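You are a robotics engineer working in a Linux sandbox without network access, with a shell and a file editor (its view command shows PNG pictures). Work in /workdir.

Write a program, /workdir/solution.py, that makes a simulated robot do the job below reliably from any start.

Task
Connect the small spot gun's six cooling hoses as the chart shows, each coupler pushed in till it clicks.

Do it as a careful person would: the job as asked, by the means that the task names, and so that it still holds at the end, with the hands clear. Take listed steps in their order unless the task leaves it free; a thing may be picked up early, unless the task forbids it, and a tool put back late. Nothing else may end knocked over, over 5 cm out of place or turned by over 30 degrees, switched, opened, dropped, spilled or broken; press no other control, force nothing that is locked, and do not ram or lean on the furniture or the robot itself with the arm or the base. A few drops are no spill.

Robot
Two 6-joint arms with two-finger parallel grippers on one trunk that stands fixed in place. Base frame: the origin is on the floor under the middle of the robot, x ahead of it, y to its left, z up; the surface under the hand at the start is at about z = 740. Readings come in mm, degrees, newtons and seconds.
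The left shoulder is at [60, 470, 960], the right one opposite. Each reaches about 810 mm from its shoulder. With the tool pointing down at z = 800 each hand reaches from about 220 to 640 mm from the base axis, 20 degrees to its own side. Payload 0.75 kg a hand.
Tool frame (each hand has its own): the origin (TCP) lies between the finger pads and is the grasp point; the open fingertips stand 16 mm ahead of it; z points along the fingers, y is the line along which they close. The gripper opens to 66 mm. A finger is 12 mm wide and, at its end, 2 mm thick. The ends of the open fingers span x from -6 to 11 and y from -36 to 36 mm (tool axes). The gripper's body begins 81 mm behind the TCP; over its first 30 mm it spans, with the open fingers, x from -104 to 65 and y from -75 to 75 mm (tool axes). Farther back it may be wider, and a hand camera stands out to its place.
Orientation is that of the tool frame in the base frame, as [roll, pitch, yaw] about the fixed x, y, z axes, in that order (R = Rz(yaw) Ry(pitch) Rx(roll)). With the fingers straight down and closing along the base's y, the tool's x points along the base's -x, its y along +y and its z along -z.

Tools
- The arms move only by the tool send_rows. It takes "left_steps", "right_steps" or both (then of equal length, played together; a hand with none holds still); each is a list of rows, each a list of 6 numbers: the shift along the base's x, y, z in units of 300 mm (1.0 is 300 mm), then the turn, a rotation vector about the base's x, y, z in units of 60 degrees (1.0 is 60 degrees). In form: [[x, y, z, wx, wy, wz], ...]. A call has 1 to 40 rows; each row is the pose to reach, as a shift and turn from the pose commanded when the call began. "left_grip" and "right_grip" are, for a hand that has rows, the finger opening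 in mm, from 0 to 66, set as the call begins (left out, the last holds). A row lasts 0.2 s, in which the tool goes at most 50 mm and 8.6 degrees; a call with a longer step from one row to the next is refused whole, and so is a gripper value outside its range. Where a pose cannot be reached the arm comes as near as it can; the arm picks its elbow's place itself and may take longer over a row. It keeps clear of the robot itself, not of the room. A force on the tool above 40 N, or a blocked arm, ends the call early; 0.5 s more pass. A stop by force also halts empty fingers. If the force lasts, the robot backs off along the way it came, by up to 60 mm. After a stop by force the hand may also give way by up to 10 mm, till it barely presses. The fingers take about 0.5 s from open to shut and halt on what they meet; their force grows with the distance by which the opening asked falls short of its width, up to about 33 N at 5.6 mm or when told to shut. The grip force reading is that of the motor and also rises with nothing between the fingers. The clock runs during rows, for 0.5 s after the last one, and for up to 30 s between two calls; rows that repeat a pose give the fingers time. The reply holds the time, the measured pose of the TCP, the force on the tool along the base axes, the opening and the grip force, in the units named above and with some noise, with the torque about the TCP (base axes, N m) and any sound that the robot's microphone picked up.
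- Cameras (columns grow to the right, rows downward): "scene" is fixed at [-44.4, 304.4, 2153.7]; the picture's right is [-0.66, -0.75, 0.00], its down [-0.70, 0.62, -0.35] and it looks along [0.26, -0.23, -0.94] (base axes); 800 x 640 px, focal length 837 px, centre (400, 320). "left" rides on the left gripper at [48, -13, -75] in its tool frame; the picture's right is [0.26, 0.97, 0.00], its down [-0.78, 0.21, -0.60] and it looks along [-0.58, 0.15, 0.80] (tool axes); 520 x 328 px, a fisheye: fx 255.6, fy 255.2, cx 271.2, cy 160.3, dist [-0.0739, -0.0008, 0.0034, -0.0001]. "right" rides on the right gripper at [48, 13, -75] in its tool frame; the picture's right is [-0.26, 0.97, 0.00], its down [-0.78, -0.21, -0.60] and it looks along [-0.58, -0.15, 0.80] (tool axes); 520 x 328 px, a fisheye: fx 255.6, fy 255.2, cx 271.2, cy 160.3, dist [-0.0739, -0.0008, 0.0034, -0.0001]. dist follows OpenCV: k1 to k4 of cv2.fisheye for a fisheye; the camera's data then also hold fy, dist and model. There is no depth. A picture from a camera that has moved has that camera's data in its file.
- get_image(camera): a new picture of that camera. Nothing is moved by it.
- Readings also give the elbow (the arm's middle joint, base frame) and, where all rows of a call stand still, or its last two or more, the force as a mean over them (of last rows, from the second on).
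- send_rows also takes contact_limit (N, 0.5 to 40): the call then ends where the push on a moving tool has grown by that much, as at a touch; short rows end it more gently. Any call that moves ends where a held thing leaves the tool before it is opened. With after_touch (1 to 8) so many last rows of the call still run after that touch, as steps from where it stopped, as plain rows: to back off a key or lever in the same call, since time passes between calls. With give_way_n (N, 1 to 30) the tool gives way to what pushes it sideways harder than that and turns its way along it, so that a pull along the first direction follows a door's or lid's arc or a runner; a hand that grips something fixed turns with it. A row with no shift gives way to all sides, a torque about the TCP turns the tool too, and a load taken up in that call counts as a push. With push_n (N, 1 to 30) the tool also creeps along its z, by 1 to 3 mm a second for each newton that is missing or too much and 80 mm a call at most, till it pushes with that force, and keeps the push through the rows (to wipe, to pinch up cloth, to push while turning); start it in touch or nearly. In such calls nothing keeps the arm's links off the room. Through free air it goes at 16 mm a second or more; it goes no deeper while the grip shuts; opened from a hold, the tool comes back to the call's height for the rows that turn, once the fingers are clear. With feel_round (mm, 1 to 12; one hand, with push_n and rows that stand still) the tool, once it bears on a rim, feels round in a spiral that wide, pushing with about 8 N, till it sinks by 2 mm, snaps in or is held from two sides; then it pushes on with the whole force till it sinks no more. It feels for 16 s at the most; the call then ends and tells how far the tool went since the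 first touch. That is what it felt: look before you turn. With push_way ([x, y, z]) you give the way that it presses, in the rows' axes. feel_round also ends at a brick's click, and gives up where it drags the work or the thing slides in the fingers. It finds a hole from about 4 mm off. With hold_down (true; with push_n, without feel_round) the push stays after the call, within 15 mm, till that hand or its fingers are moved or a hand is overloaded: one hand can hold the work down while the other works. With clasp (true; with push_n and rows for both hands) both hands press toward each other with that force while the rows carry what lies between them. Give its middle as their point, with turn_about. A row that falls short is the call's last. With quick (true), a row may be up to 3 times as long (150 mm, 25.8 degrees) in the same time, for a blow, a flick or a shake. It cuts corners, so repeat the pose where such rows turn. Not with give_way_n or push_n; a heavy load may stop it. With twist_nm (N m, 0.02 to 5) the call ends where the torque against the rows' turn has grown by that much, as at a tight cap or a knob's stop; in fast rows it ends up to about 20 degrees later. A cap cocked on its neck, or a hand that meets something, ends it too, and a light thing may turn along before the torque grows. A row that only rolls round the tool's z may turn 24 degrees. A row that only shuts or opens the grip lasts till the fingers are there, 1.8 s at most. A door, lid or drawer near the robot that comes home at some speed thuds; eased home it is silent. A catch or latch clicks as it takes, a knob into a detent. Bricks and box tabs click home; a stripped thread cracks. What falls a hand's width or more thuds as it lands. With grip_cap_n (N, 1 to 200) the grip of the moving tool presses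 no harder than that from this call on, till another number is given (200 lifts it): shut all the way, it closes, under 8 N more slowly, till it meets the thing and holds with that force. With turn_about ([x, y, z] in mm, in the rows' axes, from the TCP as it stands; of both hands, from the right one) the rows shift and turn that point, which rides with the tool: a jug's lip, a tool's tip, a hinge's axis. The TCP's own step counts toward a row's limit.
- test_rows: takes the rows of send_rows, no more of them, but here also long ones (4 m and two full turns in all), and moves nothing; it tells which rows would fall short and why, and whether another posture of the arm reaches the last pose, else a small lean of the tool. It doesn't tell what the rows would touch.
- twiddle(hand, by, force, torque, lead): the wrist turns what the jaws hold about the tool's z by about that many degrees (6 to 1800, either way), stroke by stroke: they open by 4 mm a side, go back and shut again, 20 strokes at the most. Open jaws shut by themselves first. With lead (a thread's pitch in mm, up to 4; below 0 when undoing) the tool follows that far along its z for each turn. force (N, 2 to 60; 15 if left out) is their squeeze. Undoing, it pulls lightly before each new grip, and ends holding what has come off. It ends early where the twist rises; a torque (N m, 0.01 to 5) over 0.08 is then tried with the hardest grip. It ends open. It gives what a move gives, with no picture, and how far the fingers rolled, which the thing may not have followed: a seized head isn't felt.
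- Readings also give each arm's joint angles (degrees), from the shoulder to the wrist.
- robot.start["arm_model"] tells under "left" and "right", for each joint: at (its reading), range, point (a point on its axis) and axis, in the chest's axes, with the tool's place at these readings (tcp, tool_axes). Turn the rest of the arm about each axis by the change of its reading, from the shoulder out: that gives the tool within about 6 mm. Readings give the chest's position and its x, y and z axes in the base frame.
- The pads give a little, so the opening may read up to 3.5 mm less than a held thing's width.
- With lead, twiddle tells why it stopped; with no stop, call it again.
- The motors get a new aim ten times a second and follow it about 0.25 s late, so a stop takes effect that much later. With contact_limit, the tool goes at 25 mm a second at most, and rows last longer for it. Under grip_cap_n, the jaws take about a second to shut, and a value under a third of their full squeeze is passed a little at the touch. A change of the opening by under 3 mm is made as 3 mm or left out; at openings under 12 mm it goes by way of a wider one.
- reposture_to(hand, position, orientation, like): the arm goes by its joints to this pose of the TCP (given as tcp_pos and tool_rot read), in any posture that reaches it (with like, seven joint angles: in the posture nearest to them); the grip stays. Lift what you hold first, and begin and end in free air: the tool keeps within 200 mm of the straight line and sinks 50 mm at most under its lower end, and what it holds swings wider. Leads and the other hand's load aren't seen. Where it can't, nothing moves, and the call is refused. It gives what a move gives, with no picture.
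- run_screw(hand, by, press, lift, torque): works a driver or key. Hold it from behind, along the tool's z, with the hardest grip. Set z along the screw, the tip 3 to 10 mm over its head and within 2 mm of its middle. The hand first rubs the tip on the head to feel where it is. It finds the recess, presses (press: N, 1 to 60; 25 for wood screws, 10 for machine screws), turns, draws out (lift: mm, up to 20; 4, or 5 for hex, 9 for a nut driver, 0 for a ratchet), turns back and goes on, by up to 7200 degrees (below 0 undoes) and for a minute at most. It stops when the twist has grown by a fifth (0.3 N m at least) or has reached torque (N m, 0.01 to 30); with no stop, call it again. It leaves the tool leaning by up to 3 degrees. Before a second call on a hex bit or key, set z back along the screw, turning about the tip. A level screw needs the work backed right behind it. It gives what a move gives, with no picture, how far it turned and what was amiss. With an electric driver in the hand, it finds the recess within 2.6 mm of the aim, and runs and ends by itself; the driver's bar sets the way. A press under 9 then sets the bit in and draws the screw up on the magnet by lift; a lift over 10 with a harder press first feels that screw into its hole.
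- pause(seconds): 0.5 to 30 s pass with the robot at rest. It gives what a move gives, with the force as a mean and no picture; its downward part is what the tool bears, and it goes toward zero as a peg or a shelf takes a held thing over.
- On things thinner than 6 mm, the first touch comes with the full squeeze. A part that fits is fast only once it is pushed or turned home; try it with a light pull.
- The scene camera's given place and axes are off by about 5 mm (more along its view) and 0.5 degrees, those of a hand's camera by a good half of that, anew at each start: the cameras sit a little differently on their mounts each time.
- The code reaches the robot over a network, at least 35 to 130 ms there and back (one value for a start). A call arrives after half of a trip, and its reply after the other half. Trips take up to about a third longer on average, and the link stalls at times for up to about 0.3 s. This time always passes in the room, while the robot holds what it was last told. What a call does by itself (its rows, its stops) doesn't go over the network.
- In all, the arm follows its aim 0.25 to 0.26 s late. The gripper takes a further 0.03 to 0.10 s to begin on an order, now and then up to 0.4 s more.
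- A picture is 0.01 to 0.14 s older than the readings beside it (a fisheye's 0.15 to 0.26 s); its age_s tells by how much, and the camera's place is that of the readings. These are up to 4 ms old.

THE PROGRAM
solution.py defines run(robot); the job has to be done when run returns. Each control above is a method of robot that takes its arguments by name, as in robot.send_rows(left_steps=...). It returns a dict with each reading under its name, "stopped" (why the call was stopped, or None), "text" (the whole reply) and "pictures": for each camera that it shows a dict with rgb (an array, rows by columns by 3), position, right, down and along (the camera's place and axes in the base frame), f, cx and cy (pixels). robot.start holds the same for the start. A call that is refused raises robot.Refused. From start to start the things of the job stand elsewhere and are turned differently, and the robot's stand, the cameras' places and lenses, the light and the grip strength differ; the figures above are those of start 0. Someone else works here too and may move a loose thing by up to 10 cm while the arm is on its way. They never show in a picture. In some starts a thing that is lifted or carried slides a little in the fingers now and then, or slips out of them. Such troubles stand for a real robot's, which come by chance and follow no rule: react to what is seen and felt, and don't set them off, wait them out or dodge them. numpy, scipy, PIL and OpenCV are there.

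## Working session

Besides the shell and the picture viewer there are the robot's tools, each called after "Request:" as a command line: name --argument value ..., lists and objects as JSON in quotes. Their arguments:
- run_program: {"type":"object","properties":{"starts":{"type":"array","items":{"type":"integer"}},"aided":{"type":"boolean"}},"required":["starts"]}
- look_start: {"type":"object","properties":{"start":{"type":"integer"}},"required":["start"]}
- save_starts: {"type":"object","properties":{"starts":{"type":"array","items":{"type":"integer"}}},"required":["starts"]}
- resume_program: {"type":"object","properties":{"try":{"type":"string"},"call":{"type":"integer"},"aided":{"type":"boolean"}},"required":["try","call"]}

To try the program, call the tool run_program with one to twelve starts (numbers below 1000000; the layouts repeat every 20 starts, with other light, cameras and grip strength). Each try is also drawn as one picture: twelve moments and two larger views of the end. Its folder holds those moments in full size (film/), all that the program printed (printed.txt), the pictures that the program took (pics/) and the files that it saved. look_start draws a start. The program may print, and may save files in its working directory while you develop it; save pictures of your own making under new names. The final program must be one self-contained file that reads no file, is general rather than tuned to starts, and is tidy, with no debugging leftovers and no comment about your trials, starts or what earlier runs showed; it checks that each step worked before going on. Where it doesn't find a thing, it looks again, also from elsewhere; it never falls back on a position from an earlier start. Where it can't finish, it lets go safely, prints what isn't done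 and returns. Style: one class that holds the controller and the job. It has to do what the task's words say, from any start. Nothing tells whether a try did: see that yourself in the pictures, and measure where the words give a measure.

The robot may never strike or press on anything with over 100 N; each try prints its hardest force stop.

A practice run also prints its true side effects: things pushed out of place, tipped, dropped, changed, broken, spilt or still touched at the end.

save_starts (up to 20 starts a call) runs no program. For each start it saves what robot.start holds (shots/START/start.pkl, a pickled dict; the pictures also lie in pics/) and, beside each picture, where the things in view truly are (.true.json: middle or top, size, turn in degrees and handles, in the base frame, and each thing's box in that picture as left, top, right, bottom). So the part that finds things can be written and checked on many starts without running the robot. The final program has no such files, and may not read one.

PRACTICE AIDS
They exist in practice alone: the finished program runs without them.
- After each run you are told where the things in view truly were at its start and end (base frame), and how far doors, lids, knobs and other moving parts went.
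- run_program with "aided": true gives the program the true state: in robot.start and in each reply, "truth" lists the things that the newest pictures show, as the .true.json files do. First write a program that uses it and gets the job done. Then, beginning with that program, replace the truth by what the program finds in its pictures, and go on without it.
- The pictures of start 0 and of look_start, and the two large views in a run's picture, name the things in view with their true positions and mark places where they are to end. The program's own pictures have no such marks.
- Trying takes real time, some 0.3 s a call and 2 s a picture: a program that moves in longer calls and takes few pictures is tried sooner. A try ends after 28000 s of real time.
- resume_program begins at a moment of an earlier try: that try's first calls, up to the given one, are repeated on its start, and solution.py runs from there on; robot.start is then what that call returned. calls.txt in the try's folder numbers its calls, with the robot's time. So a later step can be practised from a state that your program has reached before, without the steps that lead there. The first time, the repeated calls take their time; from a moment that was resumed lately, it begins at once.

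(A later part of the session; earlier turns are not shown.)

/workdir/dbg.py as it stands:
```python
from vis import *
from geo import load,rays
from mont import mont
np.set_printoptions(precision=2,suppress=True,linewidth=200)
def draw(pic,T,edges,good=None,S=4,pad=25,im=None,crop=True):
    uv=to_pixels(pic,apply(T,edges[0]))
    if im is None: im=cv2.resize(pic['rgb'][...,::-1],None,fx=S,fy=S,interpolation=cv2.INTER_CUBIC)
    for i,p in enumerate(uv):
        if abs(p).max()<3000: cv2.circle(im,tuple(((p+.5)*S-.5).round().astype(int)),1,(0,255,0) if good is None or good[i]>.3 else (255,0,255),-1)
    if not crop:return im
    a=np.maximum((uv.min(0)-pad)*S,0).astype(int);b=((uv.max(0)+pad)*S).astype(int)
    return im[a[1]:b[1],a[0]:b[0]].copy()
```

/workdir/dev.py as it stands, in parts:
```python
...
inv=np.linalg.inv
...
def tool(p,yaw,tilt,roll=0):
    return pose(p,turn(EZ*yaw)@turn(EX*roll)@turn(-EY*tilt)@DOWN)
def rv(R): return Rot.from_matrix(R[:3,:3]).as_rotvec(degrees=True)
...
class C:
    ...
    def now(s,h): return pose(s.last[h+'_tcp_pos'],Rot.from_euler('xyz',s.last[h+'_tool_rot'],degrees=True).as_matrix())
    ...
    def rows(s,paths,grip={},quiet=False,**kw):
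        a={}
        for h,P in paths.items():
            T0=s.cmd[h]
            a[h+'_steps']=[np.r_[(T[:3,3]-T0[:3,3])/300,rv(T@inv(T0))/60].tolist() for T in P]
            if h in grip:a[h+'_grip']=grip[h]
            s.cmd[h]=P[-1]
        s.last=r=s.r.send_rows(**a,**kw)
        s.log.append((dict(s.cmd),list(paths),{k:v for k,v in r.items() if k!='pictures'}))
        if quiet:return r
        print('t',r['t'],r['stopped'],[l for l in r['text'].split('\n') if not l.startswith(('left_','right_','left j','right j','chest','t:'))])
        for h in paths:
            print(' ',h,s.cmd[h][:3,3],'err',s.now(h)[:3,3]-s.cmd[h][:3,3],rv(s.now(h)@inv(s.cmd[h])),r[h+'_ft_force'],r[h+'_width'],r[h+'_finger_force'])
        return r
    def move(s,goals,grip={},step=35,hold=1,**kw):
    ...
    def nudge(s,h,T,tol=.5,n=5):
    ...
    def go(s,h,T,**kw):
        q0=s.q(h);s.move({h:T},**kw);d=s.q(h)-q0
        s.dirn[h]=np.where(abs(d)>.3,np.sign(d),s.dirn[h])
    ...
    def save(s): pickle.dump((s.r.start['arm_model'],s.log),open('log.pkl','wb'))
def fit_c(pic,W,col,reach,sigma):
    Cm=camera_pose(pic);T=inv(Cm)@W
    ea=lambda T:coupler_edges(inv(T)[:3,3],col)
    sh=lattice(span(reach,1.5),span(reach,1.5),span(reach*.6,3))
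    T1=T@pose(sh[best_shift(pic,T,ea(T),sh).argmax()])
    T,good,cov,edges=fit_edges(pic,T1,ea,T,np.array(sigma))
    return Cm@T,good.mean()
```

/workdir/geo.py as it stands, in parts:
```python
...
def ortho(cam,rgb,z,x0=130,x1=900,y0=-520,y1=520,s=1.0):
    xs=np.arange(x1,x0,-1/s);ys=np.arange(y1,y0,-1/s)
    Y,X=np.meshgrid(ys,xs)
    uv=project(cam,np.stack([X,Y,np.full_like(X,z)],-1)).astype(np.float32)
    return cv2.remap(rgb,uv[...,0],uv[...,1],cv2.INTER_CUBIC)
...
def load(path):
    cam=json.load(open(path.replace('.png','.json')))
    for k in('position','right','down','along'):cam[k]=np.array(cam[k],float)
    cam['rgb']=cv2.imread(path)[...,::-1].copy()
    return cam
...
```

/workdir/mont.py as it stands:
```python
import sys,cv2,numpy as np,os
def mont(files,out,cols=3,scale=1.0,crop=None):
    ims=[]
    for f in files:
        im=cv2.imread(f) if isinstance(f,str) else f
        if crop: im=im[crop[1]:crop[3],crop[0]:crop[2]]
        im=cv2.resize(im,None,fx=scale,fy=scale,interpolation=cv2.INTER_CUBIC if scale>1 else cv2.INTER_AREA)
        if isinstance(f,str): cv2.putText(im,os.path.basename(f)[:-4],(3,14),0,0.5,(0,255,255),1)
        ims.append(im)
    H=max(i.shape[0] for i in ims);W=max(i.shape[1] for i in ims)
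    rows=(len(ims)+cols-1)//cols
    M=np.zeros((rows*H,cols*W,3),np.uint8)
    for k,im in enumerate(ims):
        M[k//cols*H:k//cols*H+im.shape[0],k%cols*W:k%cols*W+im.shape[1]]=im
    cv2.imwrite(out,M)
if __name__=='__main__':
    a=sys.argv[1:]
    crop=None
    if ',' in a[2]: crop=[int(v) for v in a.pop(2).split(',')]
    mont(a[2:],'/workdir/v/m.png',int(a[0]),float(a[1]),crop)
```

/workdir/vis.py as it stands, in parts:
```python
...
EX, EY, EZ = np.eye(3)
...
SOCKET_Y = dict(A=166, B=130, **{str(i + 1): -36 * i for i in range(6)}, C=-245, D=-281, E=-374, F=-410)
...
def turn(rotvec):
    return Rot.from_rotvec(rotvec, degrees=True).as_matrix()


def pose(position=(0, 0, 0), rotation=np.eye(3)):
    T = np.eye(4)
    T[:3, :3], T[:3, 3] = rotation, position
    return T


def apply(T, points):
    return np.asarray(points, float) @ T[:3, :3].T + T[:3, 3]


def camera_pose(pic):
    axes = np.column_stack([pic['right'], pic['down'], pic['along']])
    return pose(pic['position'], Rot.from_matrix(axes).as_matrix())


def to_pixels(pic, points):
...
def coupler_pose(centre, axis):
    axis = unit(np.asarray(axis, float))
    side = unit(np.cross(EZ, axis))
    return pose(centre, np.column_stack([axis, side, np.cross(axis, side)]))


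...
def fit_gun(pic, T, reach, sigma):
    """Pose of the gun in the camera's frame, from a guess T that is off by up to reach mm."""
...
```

Request:
run_program --starts '[0]'

```text
start 0: the program ran to its end; ended at 31 s after 36 calls; force stops 2, the hardest at 68 N; side effects: none; picture: runs/005_start0/film.png
truly, at the start (base frame, mm): blue cooling hose middle [222.0, -67.0, 745.0]; blue hose coupler middle [222.0, 183.0, 748.0], turned 0.0 degrees; blue hose coupler middle [221.0, -317.0, 748.0], turned 0.0 degrees; blue cooling hose middle [270.0, 31.0, 745.0]; blue hose coupler middle [269.0, 281.0, 748.0], turned 0.0 degrees; blue hose coupler middle [271.0, -220.0, 748.0], turned 0.0 degrees; blue cooling hose middle [326.0, -33.0, 745.0]; blue hose coupler middle [322.0, 217.0, 748.0], turned 1.0 degrees; blue hose coupler middle [330.0, -283.0, 748.0], turned 1.0 degrees; red cooling hose middle [348.0, 70.0, 745.0]; red hose coupler middle [349.0, 320.0, 748.0], turned 0.0 degrees; red hose coupler middle [348.0, -180.0, 748.0], turned 0.0 degrees; red cooling hose middle [399.0, -112.0, 747.0]; red hose coupler middle [468.0, 127.0, 749.0], turned -110.0 degrees; red hose coupler middle [356.0, -358.0, 748.0], turned -7.0 degrees; red cooling hose middle [429.0, 132.0, 745.0]
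truly, at the end (base frame, mm): blue cooling hose middle [222.0, -67.0, 745.0]; blue hose coupler middle [222.0, 183.0, 748.0], turned 0.0 degrees; blue hose coupler middle [221.0, -317.0, 748.0], turned 0.0 degrees; blue cooling hose middle [270.0, 31.0, 745.0]; blue hose coupler middle [269.0, 281.0, 748.0], turned 0.0 degrees; blue hose coupler middle [271.0, -220.0, 748.0], turned 0.0 degrees; blue cooling hose middle [326.0, -33.0, 745.0]; blue hose coupler middle [322.0, 217.0, 748.0], turned 1.0 degrees; blue hose coupler middle [330.0, -283.0, 748.0], turned 1.0 degrees; red cooling hose middle [345.0, 70.0, 745.0]; red hose coupler middle [339.0, 320.0, 749.0], turned 179.0 degrees; red hose coupler middle [348.0, -180.0, 748.0], turned 0.0 degrees; red cooling hose middle [399.0, -112.0, 747.0]; red hose coupler middle [468.0, 127.0, 749.0], turned -110.0 degrees; red cooling hose middle [429.0, 132.0, 745.0]; red hose coupler middle [422.0, 381.0, 748.0], turned -2.0 degrees
 0.2 -0.2]
   nudge [ 1.1 -1.4  0.7] [-0.3 -0.1  0.4]
   nudge [-0.6  0.2 -0.6] [-0.1 -0.1 -0.3]
[344.8 323.9 742.4] [-1.6 56.9  2. ] 0.8148148
   nudge [ 1.1 -0.3 -8.6] [ 0.  -0.2  0. ]
   nudge [-1.9  2.3 -5.8] [0.4 0.8 0.5]
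   nudge [-2.1  2.2 -5.6] [0.5 0.6 0.4]
   nudge [-2.4  2.1 -5.5] [0.5 0.7 0.3]
   nudge [-2.2  2.2 -5.6] [0.5 0.5 0.3]
[345.  323.8 742.5] [-1.7 57.   1.4] 0.7735849 [ 2.2  1.7 16.9]
t 17.9 None ['stops so far: 1, the hardest at 40 N']
  left [335.8 332.8 722.3] err [ 10.9 -12.7  36.8] [-1.2 -3.8 -2.5] [7.1, -8.4, 17.7] 39.9 0.0
[345.1 323.9 742.5] [-1.7 57.   1.6] 0.8396226 [ 2.1  1.8 16.9]
t 19.0 None ['stops so far: 1, the hardest at 40 N']
  left [335.8 332.8 719.3] err [ 11.  -12.7  39.8] [-1.1 -3.9 -2.7] [2.8, -5.1, 24.1] 40.1 0.3
[344.9 324.2 742.6] [-1.6 57.   1.5] 0.7641509 [ 1.8  2.1 16.9]
t 20.0 None ['stops so far: 1, the hardest at 40 N']
  left [335.8 332.8 716.3] err [ 11.2 -12.8  42.8] [-1.1 -3.9 -2.8] [0.1, -3.9, 31.6] 40.5 1.7
[345.1 323.9 742.5] [-1.7 57.   1.6] 0.7358491 [ 2.   2.1 16.9]
t 21.1 None ['stops so far: 1, the hardest at 40 N']
  left [335.8 332.8 713.3] err [ 11.4 -12.6  45.5] [-1.1 -3.9 -3. ] [-4.2, -2.7, 39.1] 40.9 2.7
[345.1 323.8 742.4] [-1.7 57.   1.1] 0.7924528 [ 2.2  2.3 16.6]
t 22.0 stopped in row 2 (left hand): the force on the tool passed its limit at 68 N (the readings are from after the stop); the commanded pose is now the measured one ['stops so far: 2, the hardest at 68 N', 'stopped in row 2 (left hand): the force on the tool passed its limit at 68 N (the readings are from after the stop); the commanded pose is now the measured one']
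  left [335.8 332.8 716.3] err [ 11.5 -13.   42.9] [-1.2 -4.  -3.7] [5.8, -1.2, 2.0] 39.9 0.1
0.14687166 [ 2.1  0.4 17.5] [-53.7   3.9  18.7]
t 23.4 None ['stops so far: 2, the hardest at 68 N']
  left [335.8 332.8 816.3] err [  1.8 -10.   31.1] [-0.4 -2.3 -2.7] [-0.1, 1.1, -8.7] 40.9 0.1
0.036815673 [ 7.9 -0.6 20.7] [-53.9   3.7  18.3]
t 27.2 None ['stops so far: 2, the hardest at 68 N']
  left [400. 222. 850.] err [  5.1 -12.2  35. ] [-2.8  2.9 -3.1] [-4.8, 3.1, -2.6] 40.9 0.1
0.11028093 [ 4.8  2.3 20.8] [-52.5   4.1  21.9]
t 28.5 None ['stops so far: 2, the hardest at 68 N']
  left [435. 222. 808.] err [  3.8 -12.6  43.3] [-3.4  2.4 -3.1] [-9.8, 7.2, 2.3] 40.9 0.1
0.058237534 [ 0.2  6.6 20.5] [-52.1   3.9  22.7]
t 31.4 None ['stops so far: 2, the hardest at 68 N']
  right [380.  20. 850.] err [ 1.1 -7.2 -5.7] [-0.5  1.1 -0.4] [-8.7, -14.0, 0.2] 65.9 0.0
```

```bash
cd /workdir/runs/005_start0; head -20 printed.txt | cut -c1-200; cd pics;  python3 /workdir/mont.py 3 1.25 $(ls *left.png | tail -n +2 | head -3)  $(ls *left.png | tail -n 5|head -2) $(ls *right.png | tail -1)
```

```text
t 2.2 None []
  left [380. 300. 950.] err [-1.9  1.1  5.5] [-0.5 -0.6 -0. ] [-0.2, -1.6, 5.5] 65.9 0.1
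  right [ 350. -300.  950.] err [ 2.   0.3 -1.5] [-0.1  0.7 -0.1] [11.2, 7.5, 0.9] 65.9 0.0
t 5.8 None []
  left [349.  305.  793.5] err [-5.4  5.5  2.4] [ 1.2 -0.  -0.6] [-7.9, 7.1, 3.6] 39.9 0.0
[344.1 324.2 741.4] [-1.3 56.9  3.4] 0.92796546
t 7.1 None []
  left [344.2 322.8 762.4] err [-1.  -0.8  5.5] [ 0.7 -0.4 -0.6] [0.5, -2.6, 4.8] 39.9 0.0
   nudge [ 1.   0.8 -5.5] [-0.7  0.4  0.6]
   nudge [-0.5 -0.7 -1. ] [-0.1  0.3 -0.3]
   nudge [-0.4  1.7  0.3] [ 0.4  0.2 -0.2]
   nudge [ 1.1 -1.4  0.7] [-0.3 -0.1  0.4]
   nudge [-0.6  0.2 -0.6] [-0.1 -0.1 -0.3]
[344.8 323.9 742.4] [-1.6 56.9  2. ] 0.8148148
   nudge [ 1.1 -0.3 -8.6] [ 0.  -0.2  0. ]
   nudge [-1.9  2.3 -5.8] [0.4 0.8 0.5]
   nudge [-2.1  2.2 -5.6] [0.5 0.6 0.4]
   nudge [-2.4  2.1 -5.5] [0.5 0.7 0.3]
   nudge [-2.2  2.2 -5.6] [0.5 0.5 0.3]
[345.  323.8 742.5] [-1.7 57.   1.4] 0.7735849 [ 2.2  1.7 16.9]
```

View /workdir/v/m.png

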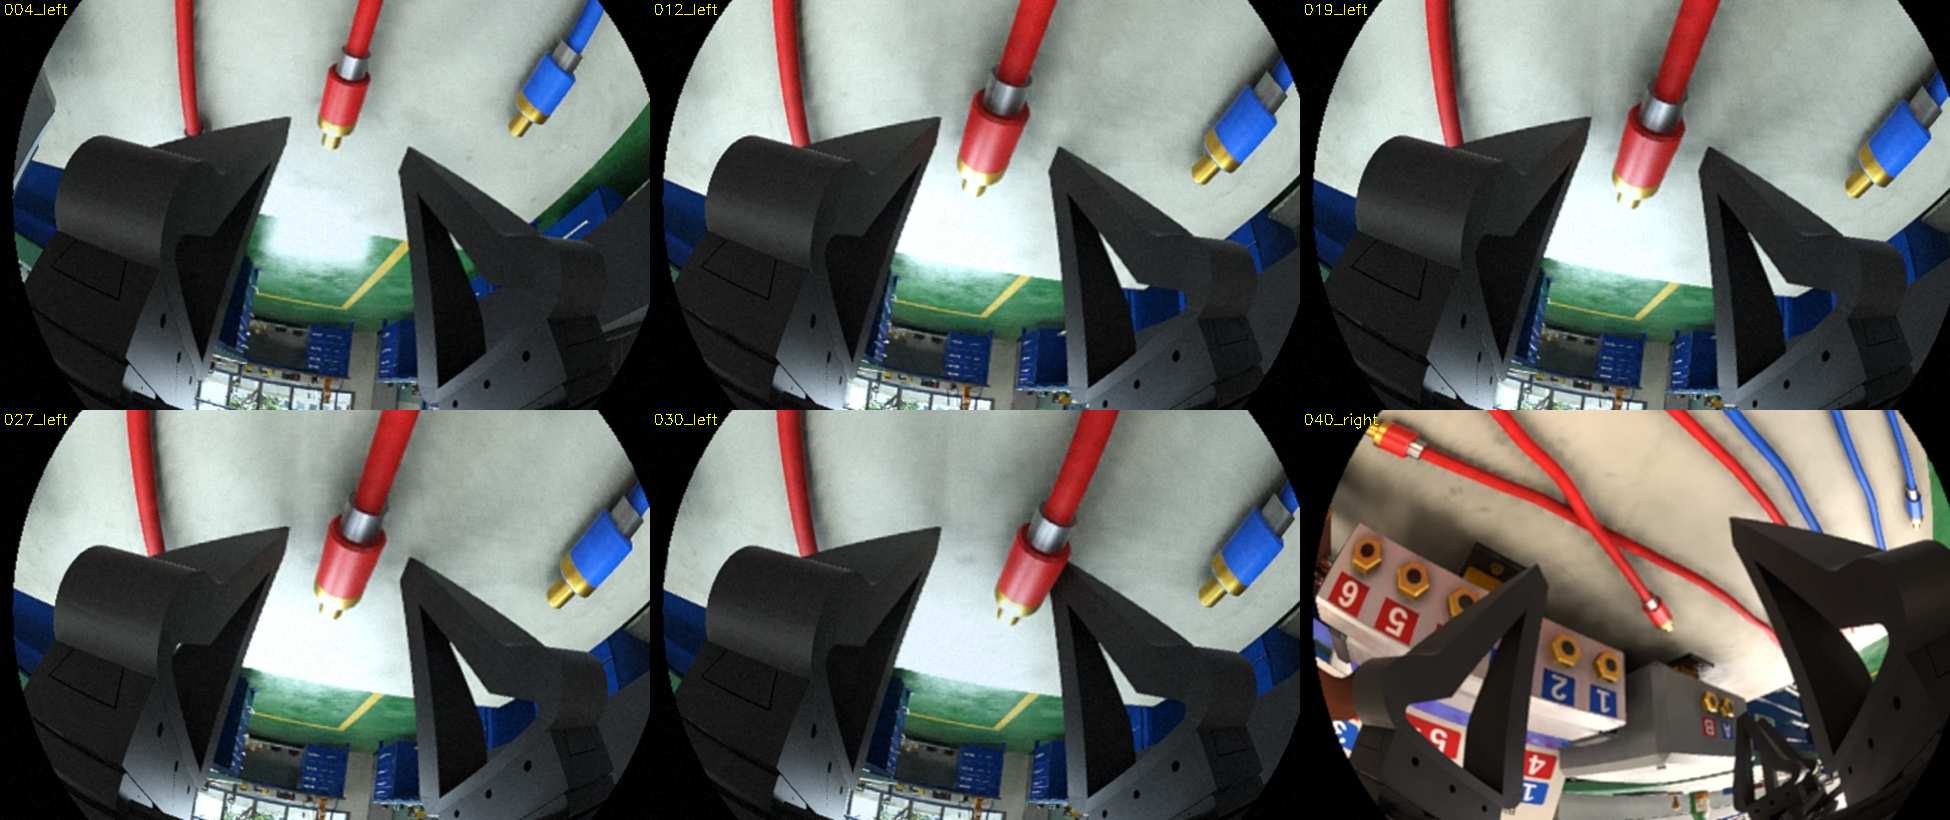

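```bash
cd /workdir; cat > t3.py <<'E'
from dbg import *
fs=['runs/003_start0/pics/016_left.png','runs/005_start0/pics/004_left.png','runs/003_start0/pics/020_left.png','runs/003_start0/pics/023_left.png']
out=[]
for f in fs:
    pic=load(f);im=(255*(pic['rgb'][70:170,180:380,::-1]/255)**.6).astype(np.uint8)
    im=cv2.resize(im,None,fx=5,fy=5,interpolation=cv2.INTER_CUBIC);out.append(im)
mont(out,'v/m.png',2)
import pickle
for s in range(6):
    d=pickle.load(open(f'shots/{s}/start.pkl','rb'))
    for h in('left','right'):
        T=pose(d[h+'_tcp_pos'],Rot.from_euler('xyz',d[h+'_tool_rot'],degrees=True).as_matrix())
        M=np.linalg.inv(T)@camera_pose(d['pictures'][h]);print(s,h,M[:3,3],Rot.from_matrix(M[:3,:3]).as_rotvec(degrees=True))
E
python3 t3.py
```

```text
0 left [ 48.29 -13.16 -73.87] [-31.07 -24.04  72.47]
0 right [ 49.7   12.17 -74.81] [-25.63 -33.4  100.87]
1 left [ 48.45 -12.98 -74.17] [-31.14 -23.94  72.37]
1 right [ 49.33  12.08 -74.23] [-25.74 -33.27 100.68]
2 left [ 48.72 -12.93 -73.8 ] [-31.06 -24.08  72.4 ]
2 right [ 48.1   11.66 -74.35] [-25.61 -33.52 100.76]
3 left [ 48.19 -13.17 -73.86] [-31.22 -23.88  72.34]
3 right [ 49.19  12.02 -74.37] [-25.77 -33.29 100.71]
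4 left [ 48.99 -13.04 -73.78] [-31.04 -23.92  72.49]
4 right [ 49.79  13.01 -74.29] [-25.63 -33.35 100.82]
5 left [ 48.61 -13.19 -73.56] [-31.26 -24.03  72.34]
5 right [ 49.72  12.79 -74.22] [-25.7  -33.43 100.68]
```

View /workdir/v/m.png

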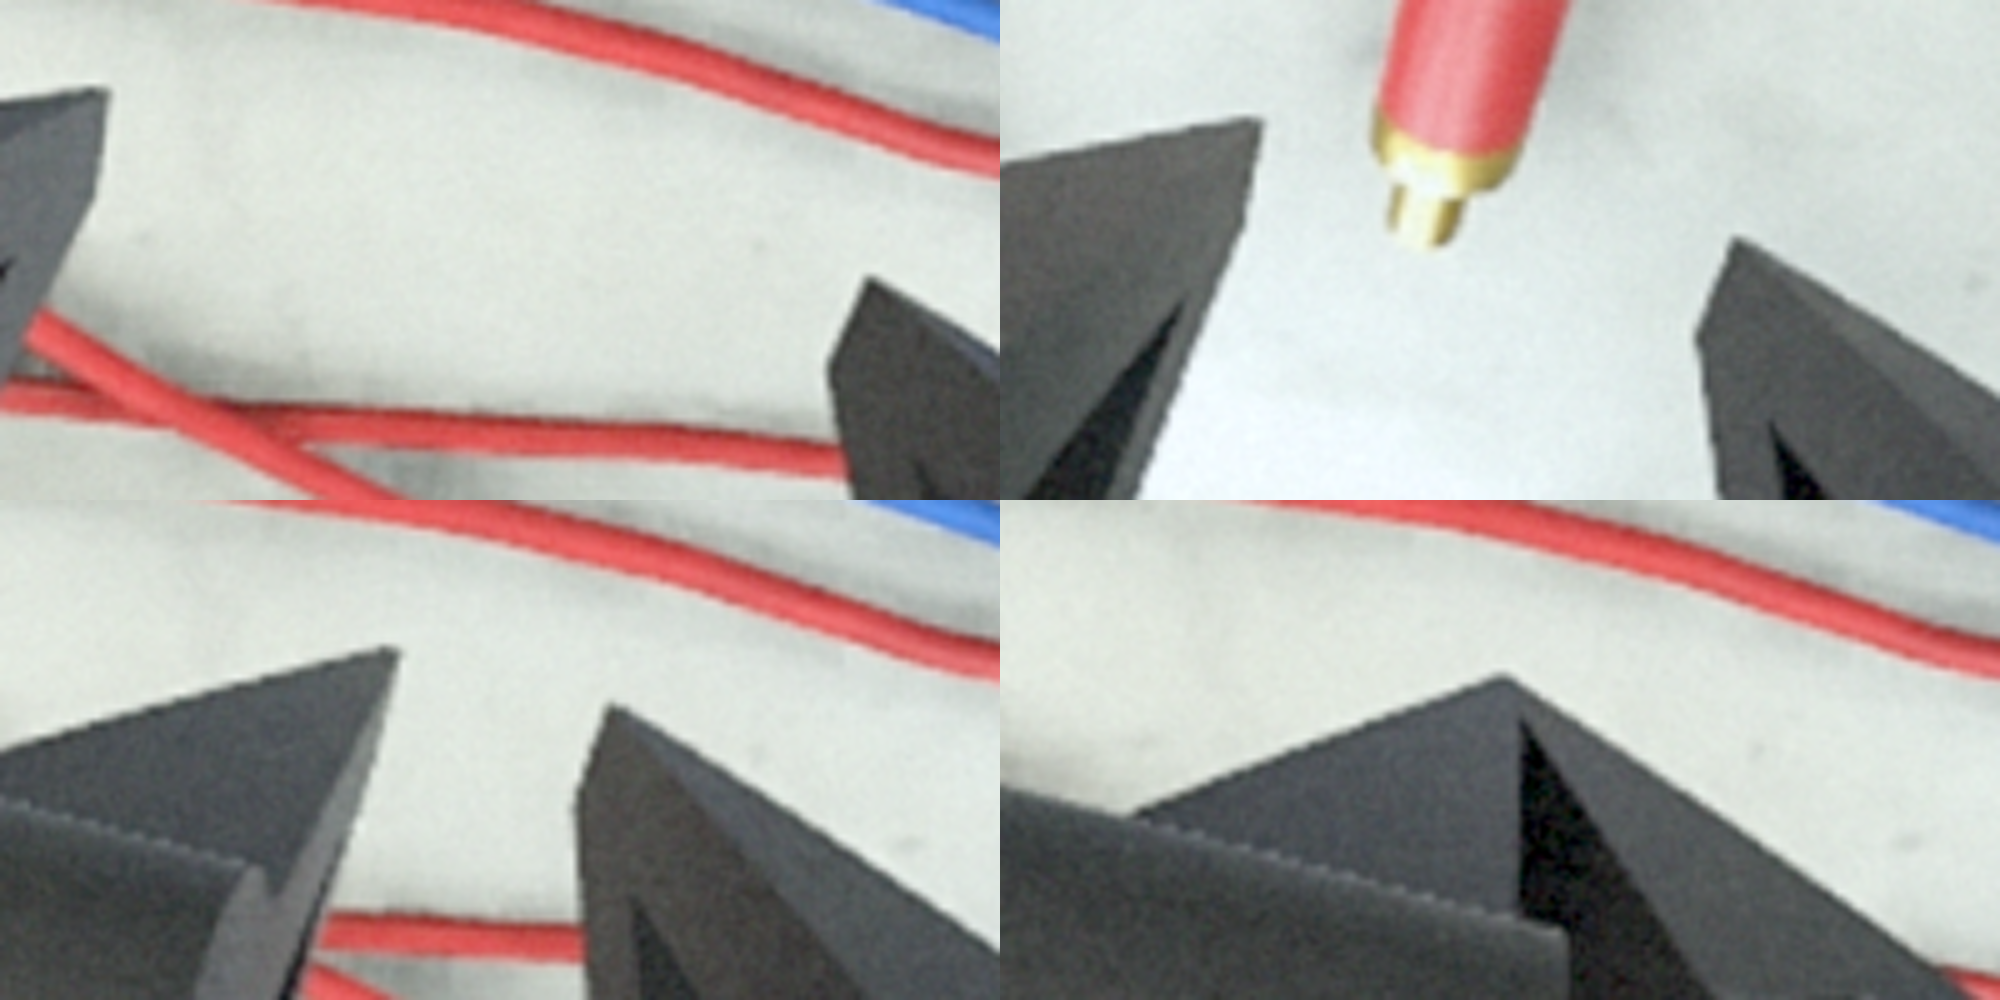

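```bash
cd /workdir; cat > t4.py <<'E'
from dbg import *
from scipy.optimize import least_squares
pic=load('runs/003_start0/pics/016_left.png')
M=pose([48.29,-13.16,-73.87],turn(np.array([-31.07,-24.04,72.47])))
px=lambda x,y:np.array([(x%1000+.5)/5-.5+180,(y%500+.5)/5-.5+70])
for name,obs in {'cornerA':[(-33,109,89),(33,868,275),(-20,1263,120),(20,1735,236),(-8.6,400,648),(8.6,611,703),(0,1504,675)],
 'cornerB':[(-33,95,197),(33,827,367),(-20,1246,226),(20,1695,335),(8.6,574,800)]}.items():
    f=lambda x:np.concatenate([to_pixels(pic,apply(np.linalg.inv(M),[x[0],x[1]+y+np.sign(y)*x[3],x[2]]))-px(u,v) for y,u,v in obs])
    o=least_squares(f,[5,0,16,0]);print(name,o.x,o.fun)
import pickle
out=[]
for s in range(12):
    for h in('left','right'):
        d=pickle.load(open(f'shots/{s}/start.pkl','rb'));im=d['pictures'][h]['rgb'][60:160,170:380,::-1]
        out.append((255*(im/255)**.6).astype(np.uint8))
mont(out,'v/m.png',6,1.5)
E
python3 t4.py
```

```text
cornerA [ 8.03  1.38 21.66  0.37] [ 0.01  0.16 -0.07 -0.18 -0.17 -0.03  0.17 -0.07 -0.16  0.36 -0.18 -0.29  0.41  0.03]
cornerB [-1.2   1.38 20.12 -0.15] [ 0.15  0.05  0.05 -0.16 -0.22  0.31  0.32 -0.55 -0.25  0.32]
```

View /workdir/v/m.png

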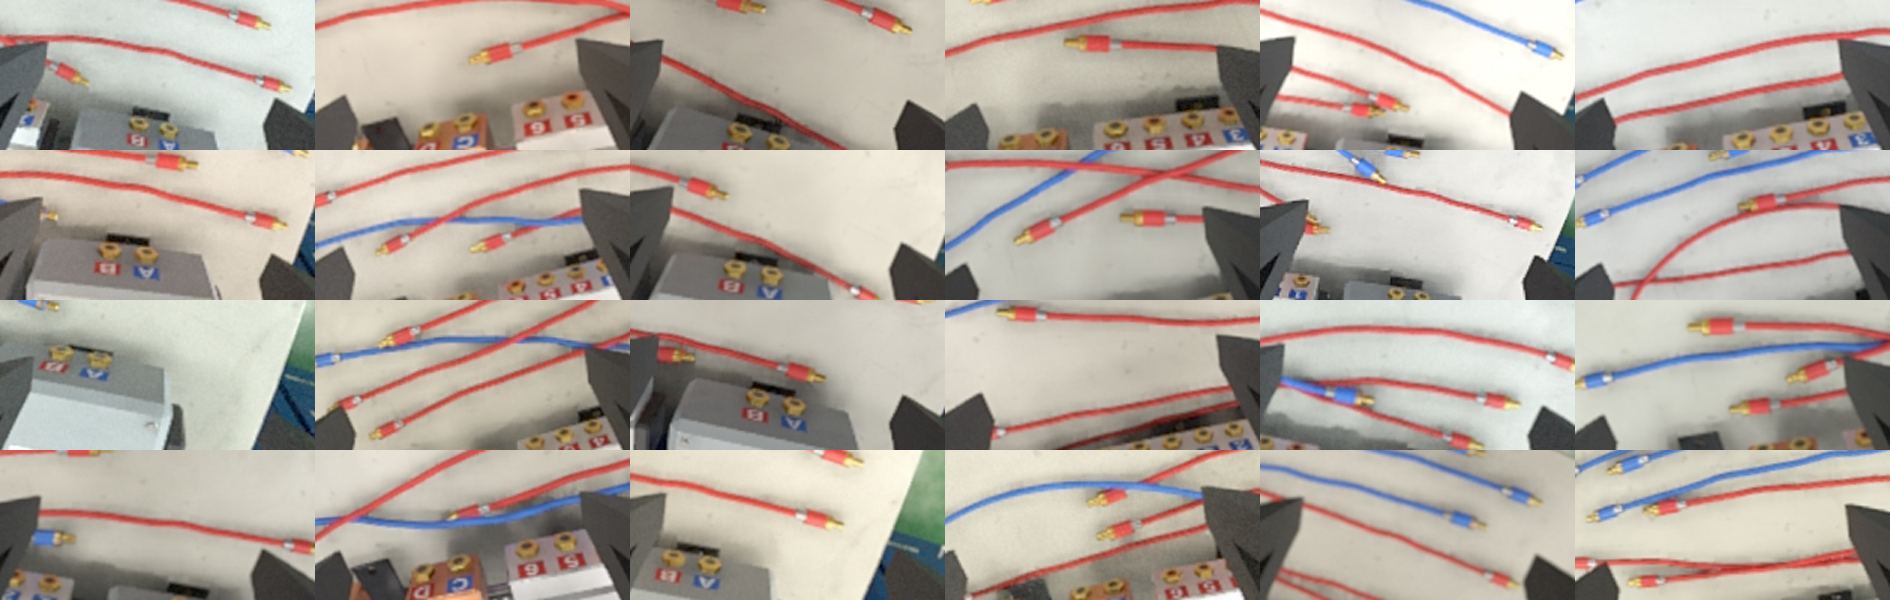

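```bash
cd /workdir; python3 - <<'E'
s=open('dev.py').read()
s=s.replace("""        s.log.append(""","""        for h in paths:
            if 'commanded pose is now the measured' in r['text']: s.cmd[h]=s.now(h)
        s.log.append(""")
open('dev.py','w').write(s)
E
cat > solution.py <<'E'
import sys;sys.path.insert(0,'/workdir')
from dev import *
def run(robot):
    c=C(robot);h='left';tilt=20
    c.move({'left':tool([380,300,950],0,0),'right':tool([350,-300,950],0,0)})
    P=np.array([349,320,748.5])
    c.go(h,tool(P+[0,-15,45],90,tilt),grip={h:40})
    W,g=fit_c(c.pic(h),coupler_pose(P,EY),'red',14,[10,10,10,.01,4,6]);print(W[:3,3],W[:3,0]*57,g)
    yaw=np.degrees(np.arctan2(W[1,0],W[0,0]))
    T=tool(W[:3,3]-2*W[:3,0],yaw,tilt)@pose([-2,-1.4,-15])
    c.go(h,pose([0,0,4])@T);c.nudge(h,pose([0,0,0])@T,n=2)
    W,g=fit_c(c.pic(h),W,'red',5,[10,10,10,.01,4,6]);print(W[:3,3],W[:3,0]*57,g,(inv(c.now(h))@W)[:3,3])
    c.move({h:c.cmd[h]},grip={h:0},hold=3)
    W,g=fit_c(c.pic(h),W,'red',3,[10,10,10,.01,4,6]);H=inv(c.now(h))@W;print(g,H[:3,3],H[:3,0]*57)
    c.go(h,pose([0,0,100])@c.cmd[h])
    W,g=fit_c(c.pic(h),c.now(h)@H,'red',3,[10,10,10,.01,10,6]);H=inv(c.now(h))@W;print(g,H[:3,3],H[:3,0]*57)
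    c.pic('scene')
    c.go(h,tool([400,222,860],0,tilt))
    W,g=fit_c(c.pic(h),c.now(h)@H,'red',3,[10,10,10,.01,10,6]);H=inv(c.now(h))@W;print(g,H[:3,3],H[:3,0]*57)
    c.pic('scene')
    c.go(h,tool([430,222,816],0,tilt))
    W,g=fit_c(c.pic(h),c.now(h)@H,'red',3,[10,10,10,.01,10,6]);H=inv(c.now(h))@W;print(g,H[:3,3],H[:3,0]*57)
    c.move({'right':tool([400,50,830],60,20)})
    c.pic('right')
    c.save()
E
```

```text
(no output)
```

Request:
run_program --starts '[0]'

```text
start 0: the program ran to its end; ended at 20 s after 19 calls; force stops 0; side effects: gh red hose a is still touched; picture: runs/006_start0/film.png
truly, at the start (base frame, mm): blue cooling hose middle [222.0, -67.0, 745.0]; blue hose coupler middle [222.0, 183.0, 748.0], turned 0.0 degrees; blue hose coupler middle [221.0, -317.0, 748.0], turned 0.0 degrees; blue cooling hose middle [270.0, 31.0, 745.0]; blue hose coupler middle [269.0, 281.0, 748.0], turned 0.0 degrees; blue hose coupler middle [271.0, -220.0, 748.0], turned 0.0 degrees; blue cooling hose middle [326.0, -33.0, 745.0]; blue hose coupler middle [322.0, 217.0, 748.0], turned 1.0 degrees; blue hose coupler middle [330.0, -283.0, 748.0], turned 1.0 degrees; red cooling hose middle [348.0, 70.0, 745.0]; red hose coupler middle [349.0, 320.0, 748.0], turned 0.0 degrees; red hose coupler middle [348.0, -180.0, 748.0], turned 0.0 degrees; red cooling hose middle [399.0, -112.0, 747.0]; red hose coupler middle [468.0, 127.0, 749.0], turned -110.0 degrees; red hose coupler middle [356.0, -358.0, 748.0], turned -7.0 degrees; red cooling hose middle [429.0, 132.0, 745.0]
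truly, at the end (base frame, mm): blue cooling hose middle [222.0, -67.0, 745.0]; blue hose coupler middle [222.0, 183.0, 748.0], turned 0.0 degrees; blue hose coupler middle [221.0, -317.0, 748.0], turned 0.0 degrees; blue cooling hose middle [270.0, 31.0, 745.0]; blue hose coupler middle [269.0, 281.0, 748.0], turned 0.0 degrees; blue hose coupler middle [271.0, -220.0, 748.0], turned 0.0 degrees; blue cooling hose middle [325.0, -33.0, 745.0]; blue hose coupler middle [322.0, 217.0, 748.0], turned 1.0 degrees; blue hose coupler middle [330.0, -283.0, 748.0], turned 1.0 degrees; red cooling hose middle [329.0, 57.0, 765.0]; red hose coupler middle [427.0, 220.0, 808.0], turned 14.0 degrees; red hose coupler middle [348.0, -182.0, 749.0], turned -176.0 degrees; red cooling hose middle [399.0, -112.0, 747.0]; red hose coupler middle [468.0, 127.0, 749.0], turned -110.0 degrees; red cooling hose middle [429.0, 132.0, 745.0]; red hose coupler middle [422.0, 381.0, 748.0], turned -2.0 degrees
t 2.2 None []
  left [380. 300. 950.] err [-1.7  0.9  5.3] [-0.4 -0.6 -0.2] [-0.2, -1.6, 5.4] 65.9 0.1
  right [ 350. -300.  950.] err [ 2.   0.6 -1.2] [-0.2  0.7 -0.2] [11.2, 7.5, 0.9] 65.9 0.0
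t 5.7 None []
  left [349.  305.  793.5] err [-5.4  5.5  2.8] [ 1.1 -0.2 -0.5] [-8.1, 7.4, 2.9] 39.9 0.0
[344.1 324.1 741.4] [-1.4 56.9  2.9] 0.8909091
t 7.0 None []
  left [345.7 318.8 760.1] err [-1.3 -0.7  5.6] [ 0.5 -0.6 -0.7] [0.8, -2.9, 4.8] 39.9 0.0
   nudge [ 1.3  0.7 -9.6] [-0.5  0.6  0.7]
   nudge [ 0.1 -1.1 -2.9] [-0.4 -0.   0.1]
[345.1 323.6 742.6] [-1.6 57.   1.3] 0.7830189 [ 2.   0.7 16.5]
t 10.6 None []
  left [350.9 315.  748.9] err [-5.7  4.3  9.8] [ 1.4  0.2 -0.8] [-8.0, 1.9, 23.4] 15.5 32.9
0.700851 [ 2.3  2.2 15.9] [-53.9   0.3  18.6]
t 12.1 None []
  left [350.9 315.  848.9] err [-6.5  5.4 -7.4] [ 2.   1.  -0.5] [-1.0, 0.2, -10.1] 15.5 32.6
0.6446185 [ 1.8  2.5 16.1] [-54.   -0.2  18.3]
t 15.8 None []
  left [400. 222. 860.] err [ -7.4   4.  -10.6] [ 0.9  0.9 -0.1] [-1.9, 0.9, -5.0] 15.5 33.2
0.726704 [ 2.2  1.6 15.3] [-54.3   0.3  17.4]
t 17.2 None []
  left [430. 222. 816.] err [-7.3  1.7  1.8] [-0.2 -0.1 -0.1] [-8.1, 6.6, 5.3] 15.5 32.7
0.7381186 [ 1.8  1.8 16.1] [-54.3   0.2  17.4]
t 20.2 None []
  right [400.  50. 830.] err [-0.8 -6.6  2.9] [ 0.3  1.3 -0.1] [-9.2, -15.7, 2.1] 65.9 0.0
```

```bash
cd /workdir/runs/006_start0/pics; python3 - <<'E'
import sys,glob;sys.path.insert(0,'/workdir')
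from dbg import *
from geo import ortho
L=sorted(glob.glob('*left.png'))[-4:]+sorted(glob.glob('*right.png'))[-1:]
ims=[cv2.resize(cv2.imread(f),None,fx=1.8,fy=1.8,interpolation=cv2.INTER_CUBIC) for f in L]
c=load(sorted(glob.glob('*scene.png'))[-1]);ims.append(ortho(c,c['rgb'],748,x0=150,x1=740,y0=-460,y1=476)[...,::-1])
mont(ims,'/workdir/v/m.png',2)
E
```

```text
(no output)
```

View /workdir/v/m.png

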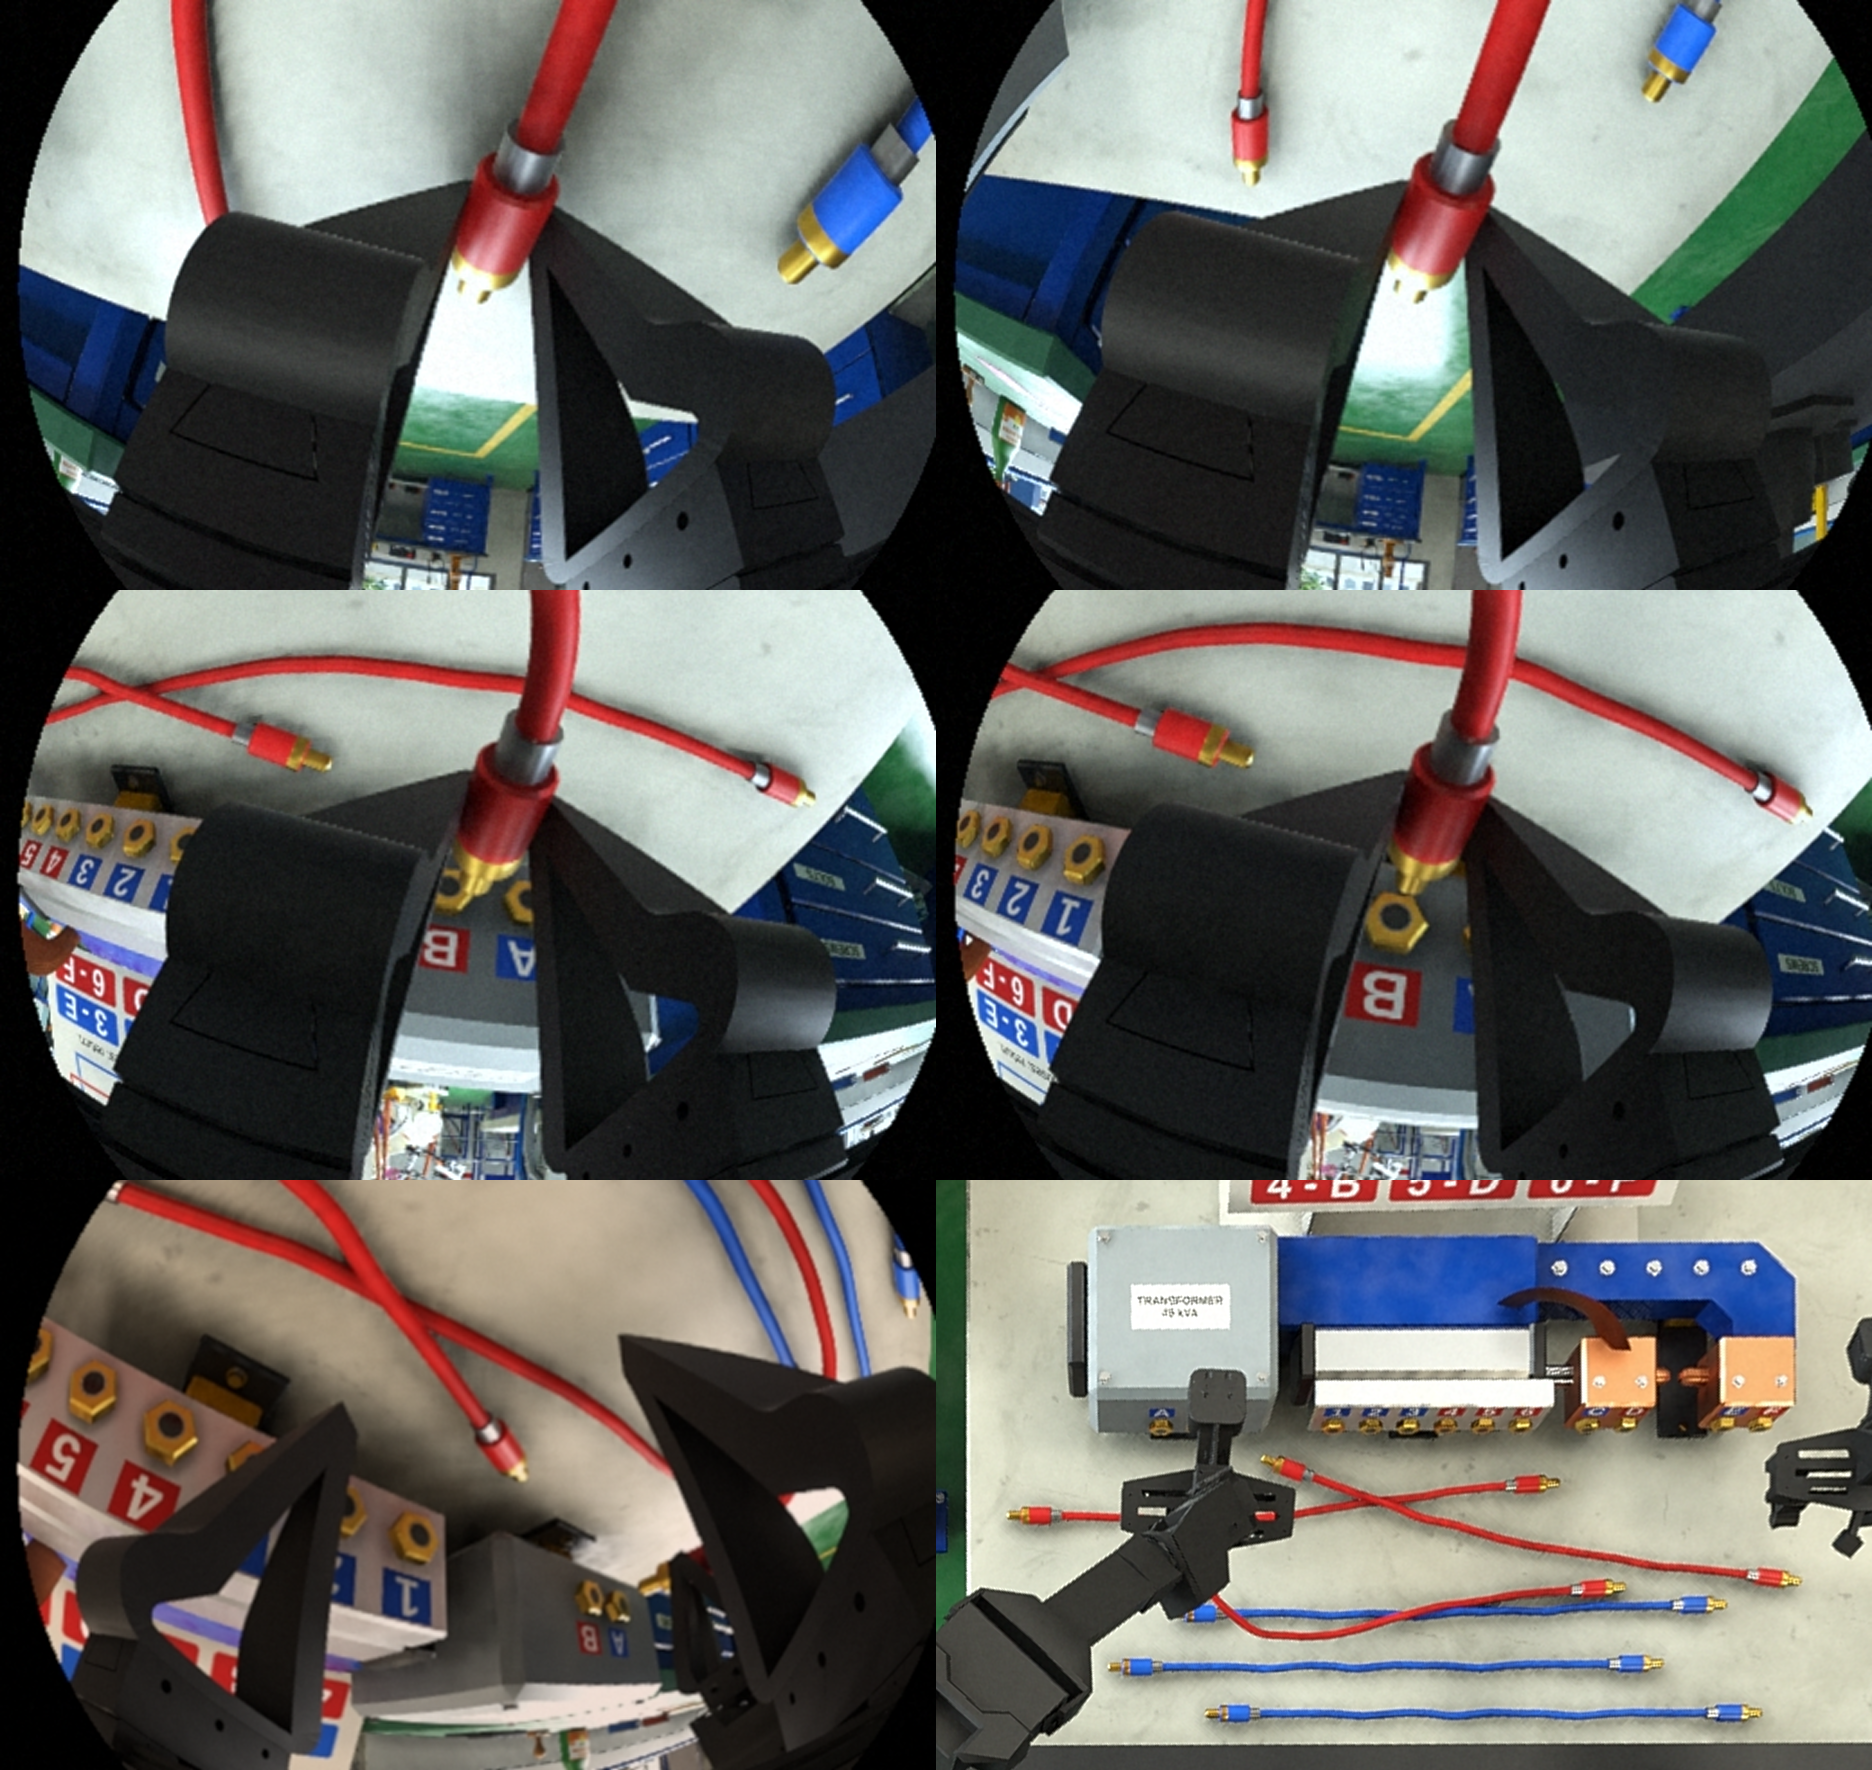

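```bash
cd /workdir; cat > solution.py <<'E'
import sys;sys.path.insert(0,'/workdir')
from dev import *
def run(robot):
    print(robot.start.keys())
    if 'arm_model' not in robot.start: robot.start['arm_model']=pickle.load(open('/workdir/shots/0/start.pkl','rb'))['arm_model']
    c=C(robot);h='left';tilt=20
    H=inv(c.now(h))@coupler_pose(apply(c.now(h),[1.8,1.8,16.1]),c.now(h)[:3,:3]@[-54.3,.2,17.4])
    G=pose([488,92,799],turn(np.array([-.8,.8,2.3])))
    def look(reach):
        nonlocal H,G
        pic=c.pic(h);Cm=camera_pose(pic)
        W,g=fit_c(pic,c.now(h)@H,'red',2,[10,10,10,.01,10,6]);H=inv(c.now(h))@W
        T,good,cov,edges=fit_gun(pic,inv(Cm)@G,reach,np.array([5,5,5,1,1,1]));G=Cm@T
        S=G@pose(EY*SOCKET_Y['B']);rel=inv(S)@W
        print('  H',H[:3,3],H[:3,0]*57,round(g,2),'G',G[:3,3],rv(G),good.sum().round(),'tip',apply(rel,[29,0,0]),'axis',rel[:3,0]*57)
        return S,W
    S,W=look(9)
    for i in range(3):
        w=np.cross(W[:3,0],S[:3,0])*57.3
        W2=pose(apply(S,[-35,0,0]),turn(w)@W[:3,:3])
        if i==0:c.go(h,W2@inv(H))
        c.nudge(h,W2@inv(H),n=3)
        S,W=look(3)
    for i in range(16):
        r=c.move({h:pose(S[:3,0]*3)@c.cmd[h]})
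        print('      ',c.now(h)[:3,3])
        if i%3==2:look(2)
        if r['stopped'] or 'click' in r['text']:break
    print(r['text']);look(2)
    c.move({h:c.now(h)})
    c.move({h:pose(S[:3,0]*-8)@c.cmd[h]});look(2)
    c.move({h:c.now(h)})
    c.move({h:c.cmd[h]},grip={h:28},hold=2)
    c.move({h:pose([-10,0,60])@c.cmd[h]});c.pic(h);c.pic('right')
    c.move({'left':tool([300,480,1000],0,0),'right':tool([300,-480,1000],0,0)});c.pic('scene')
E
```

```text
(no output)
```

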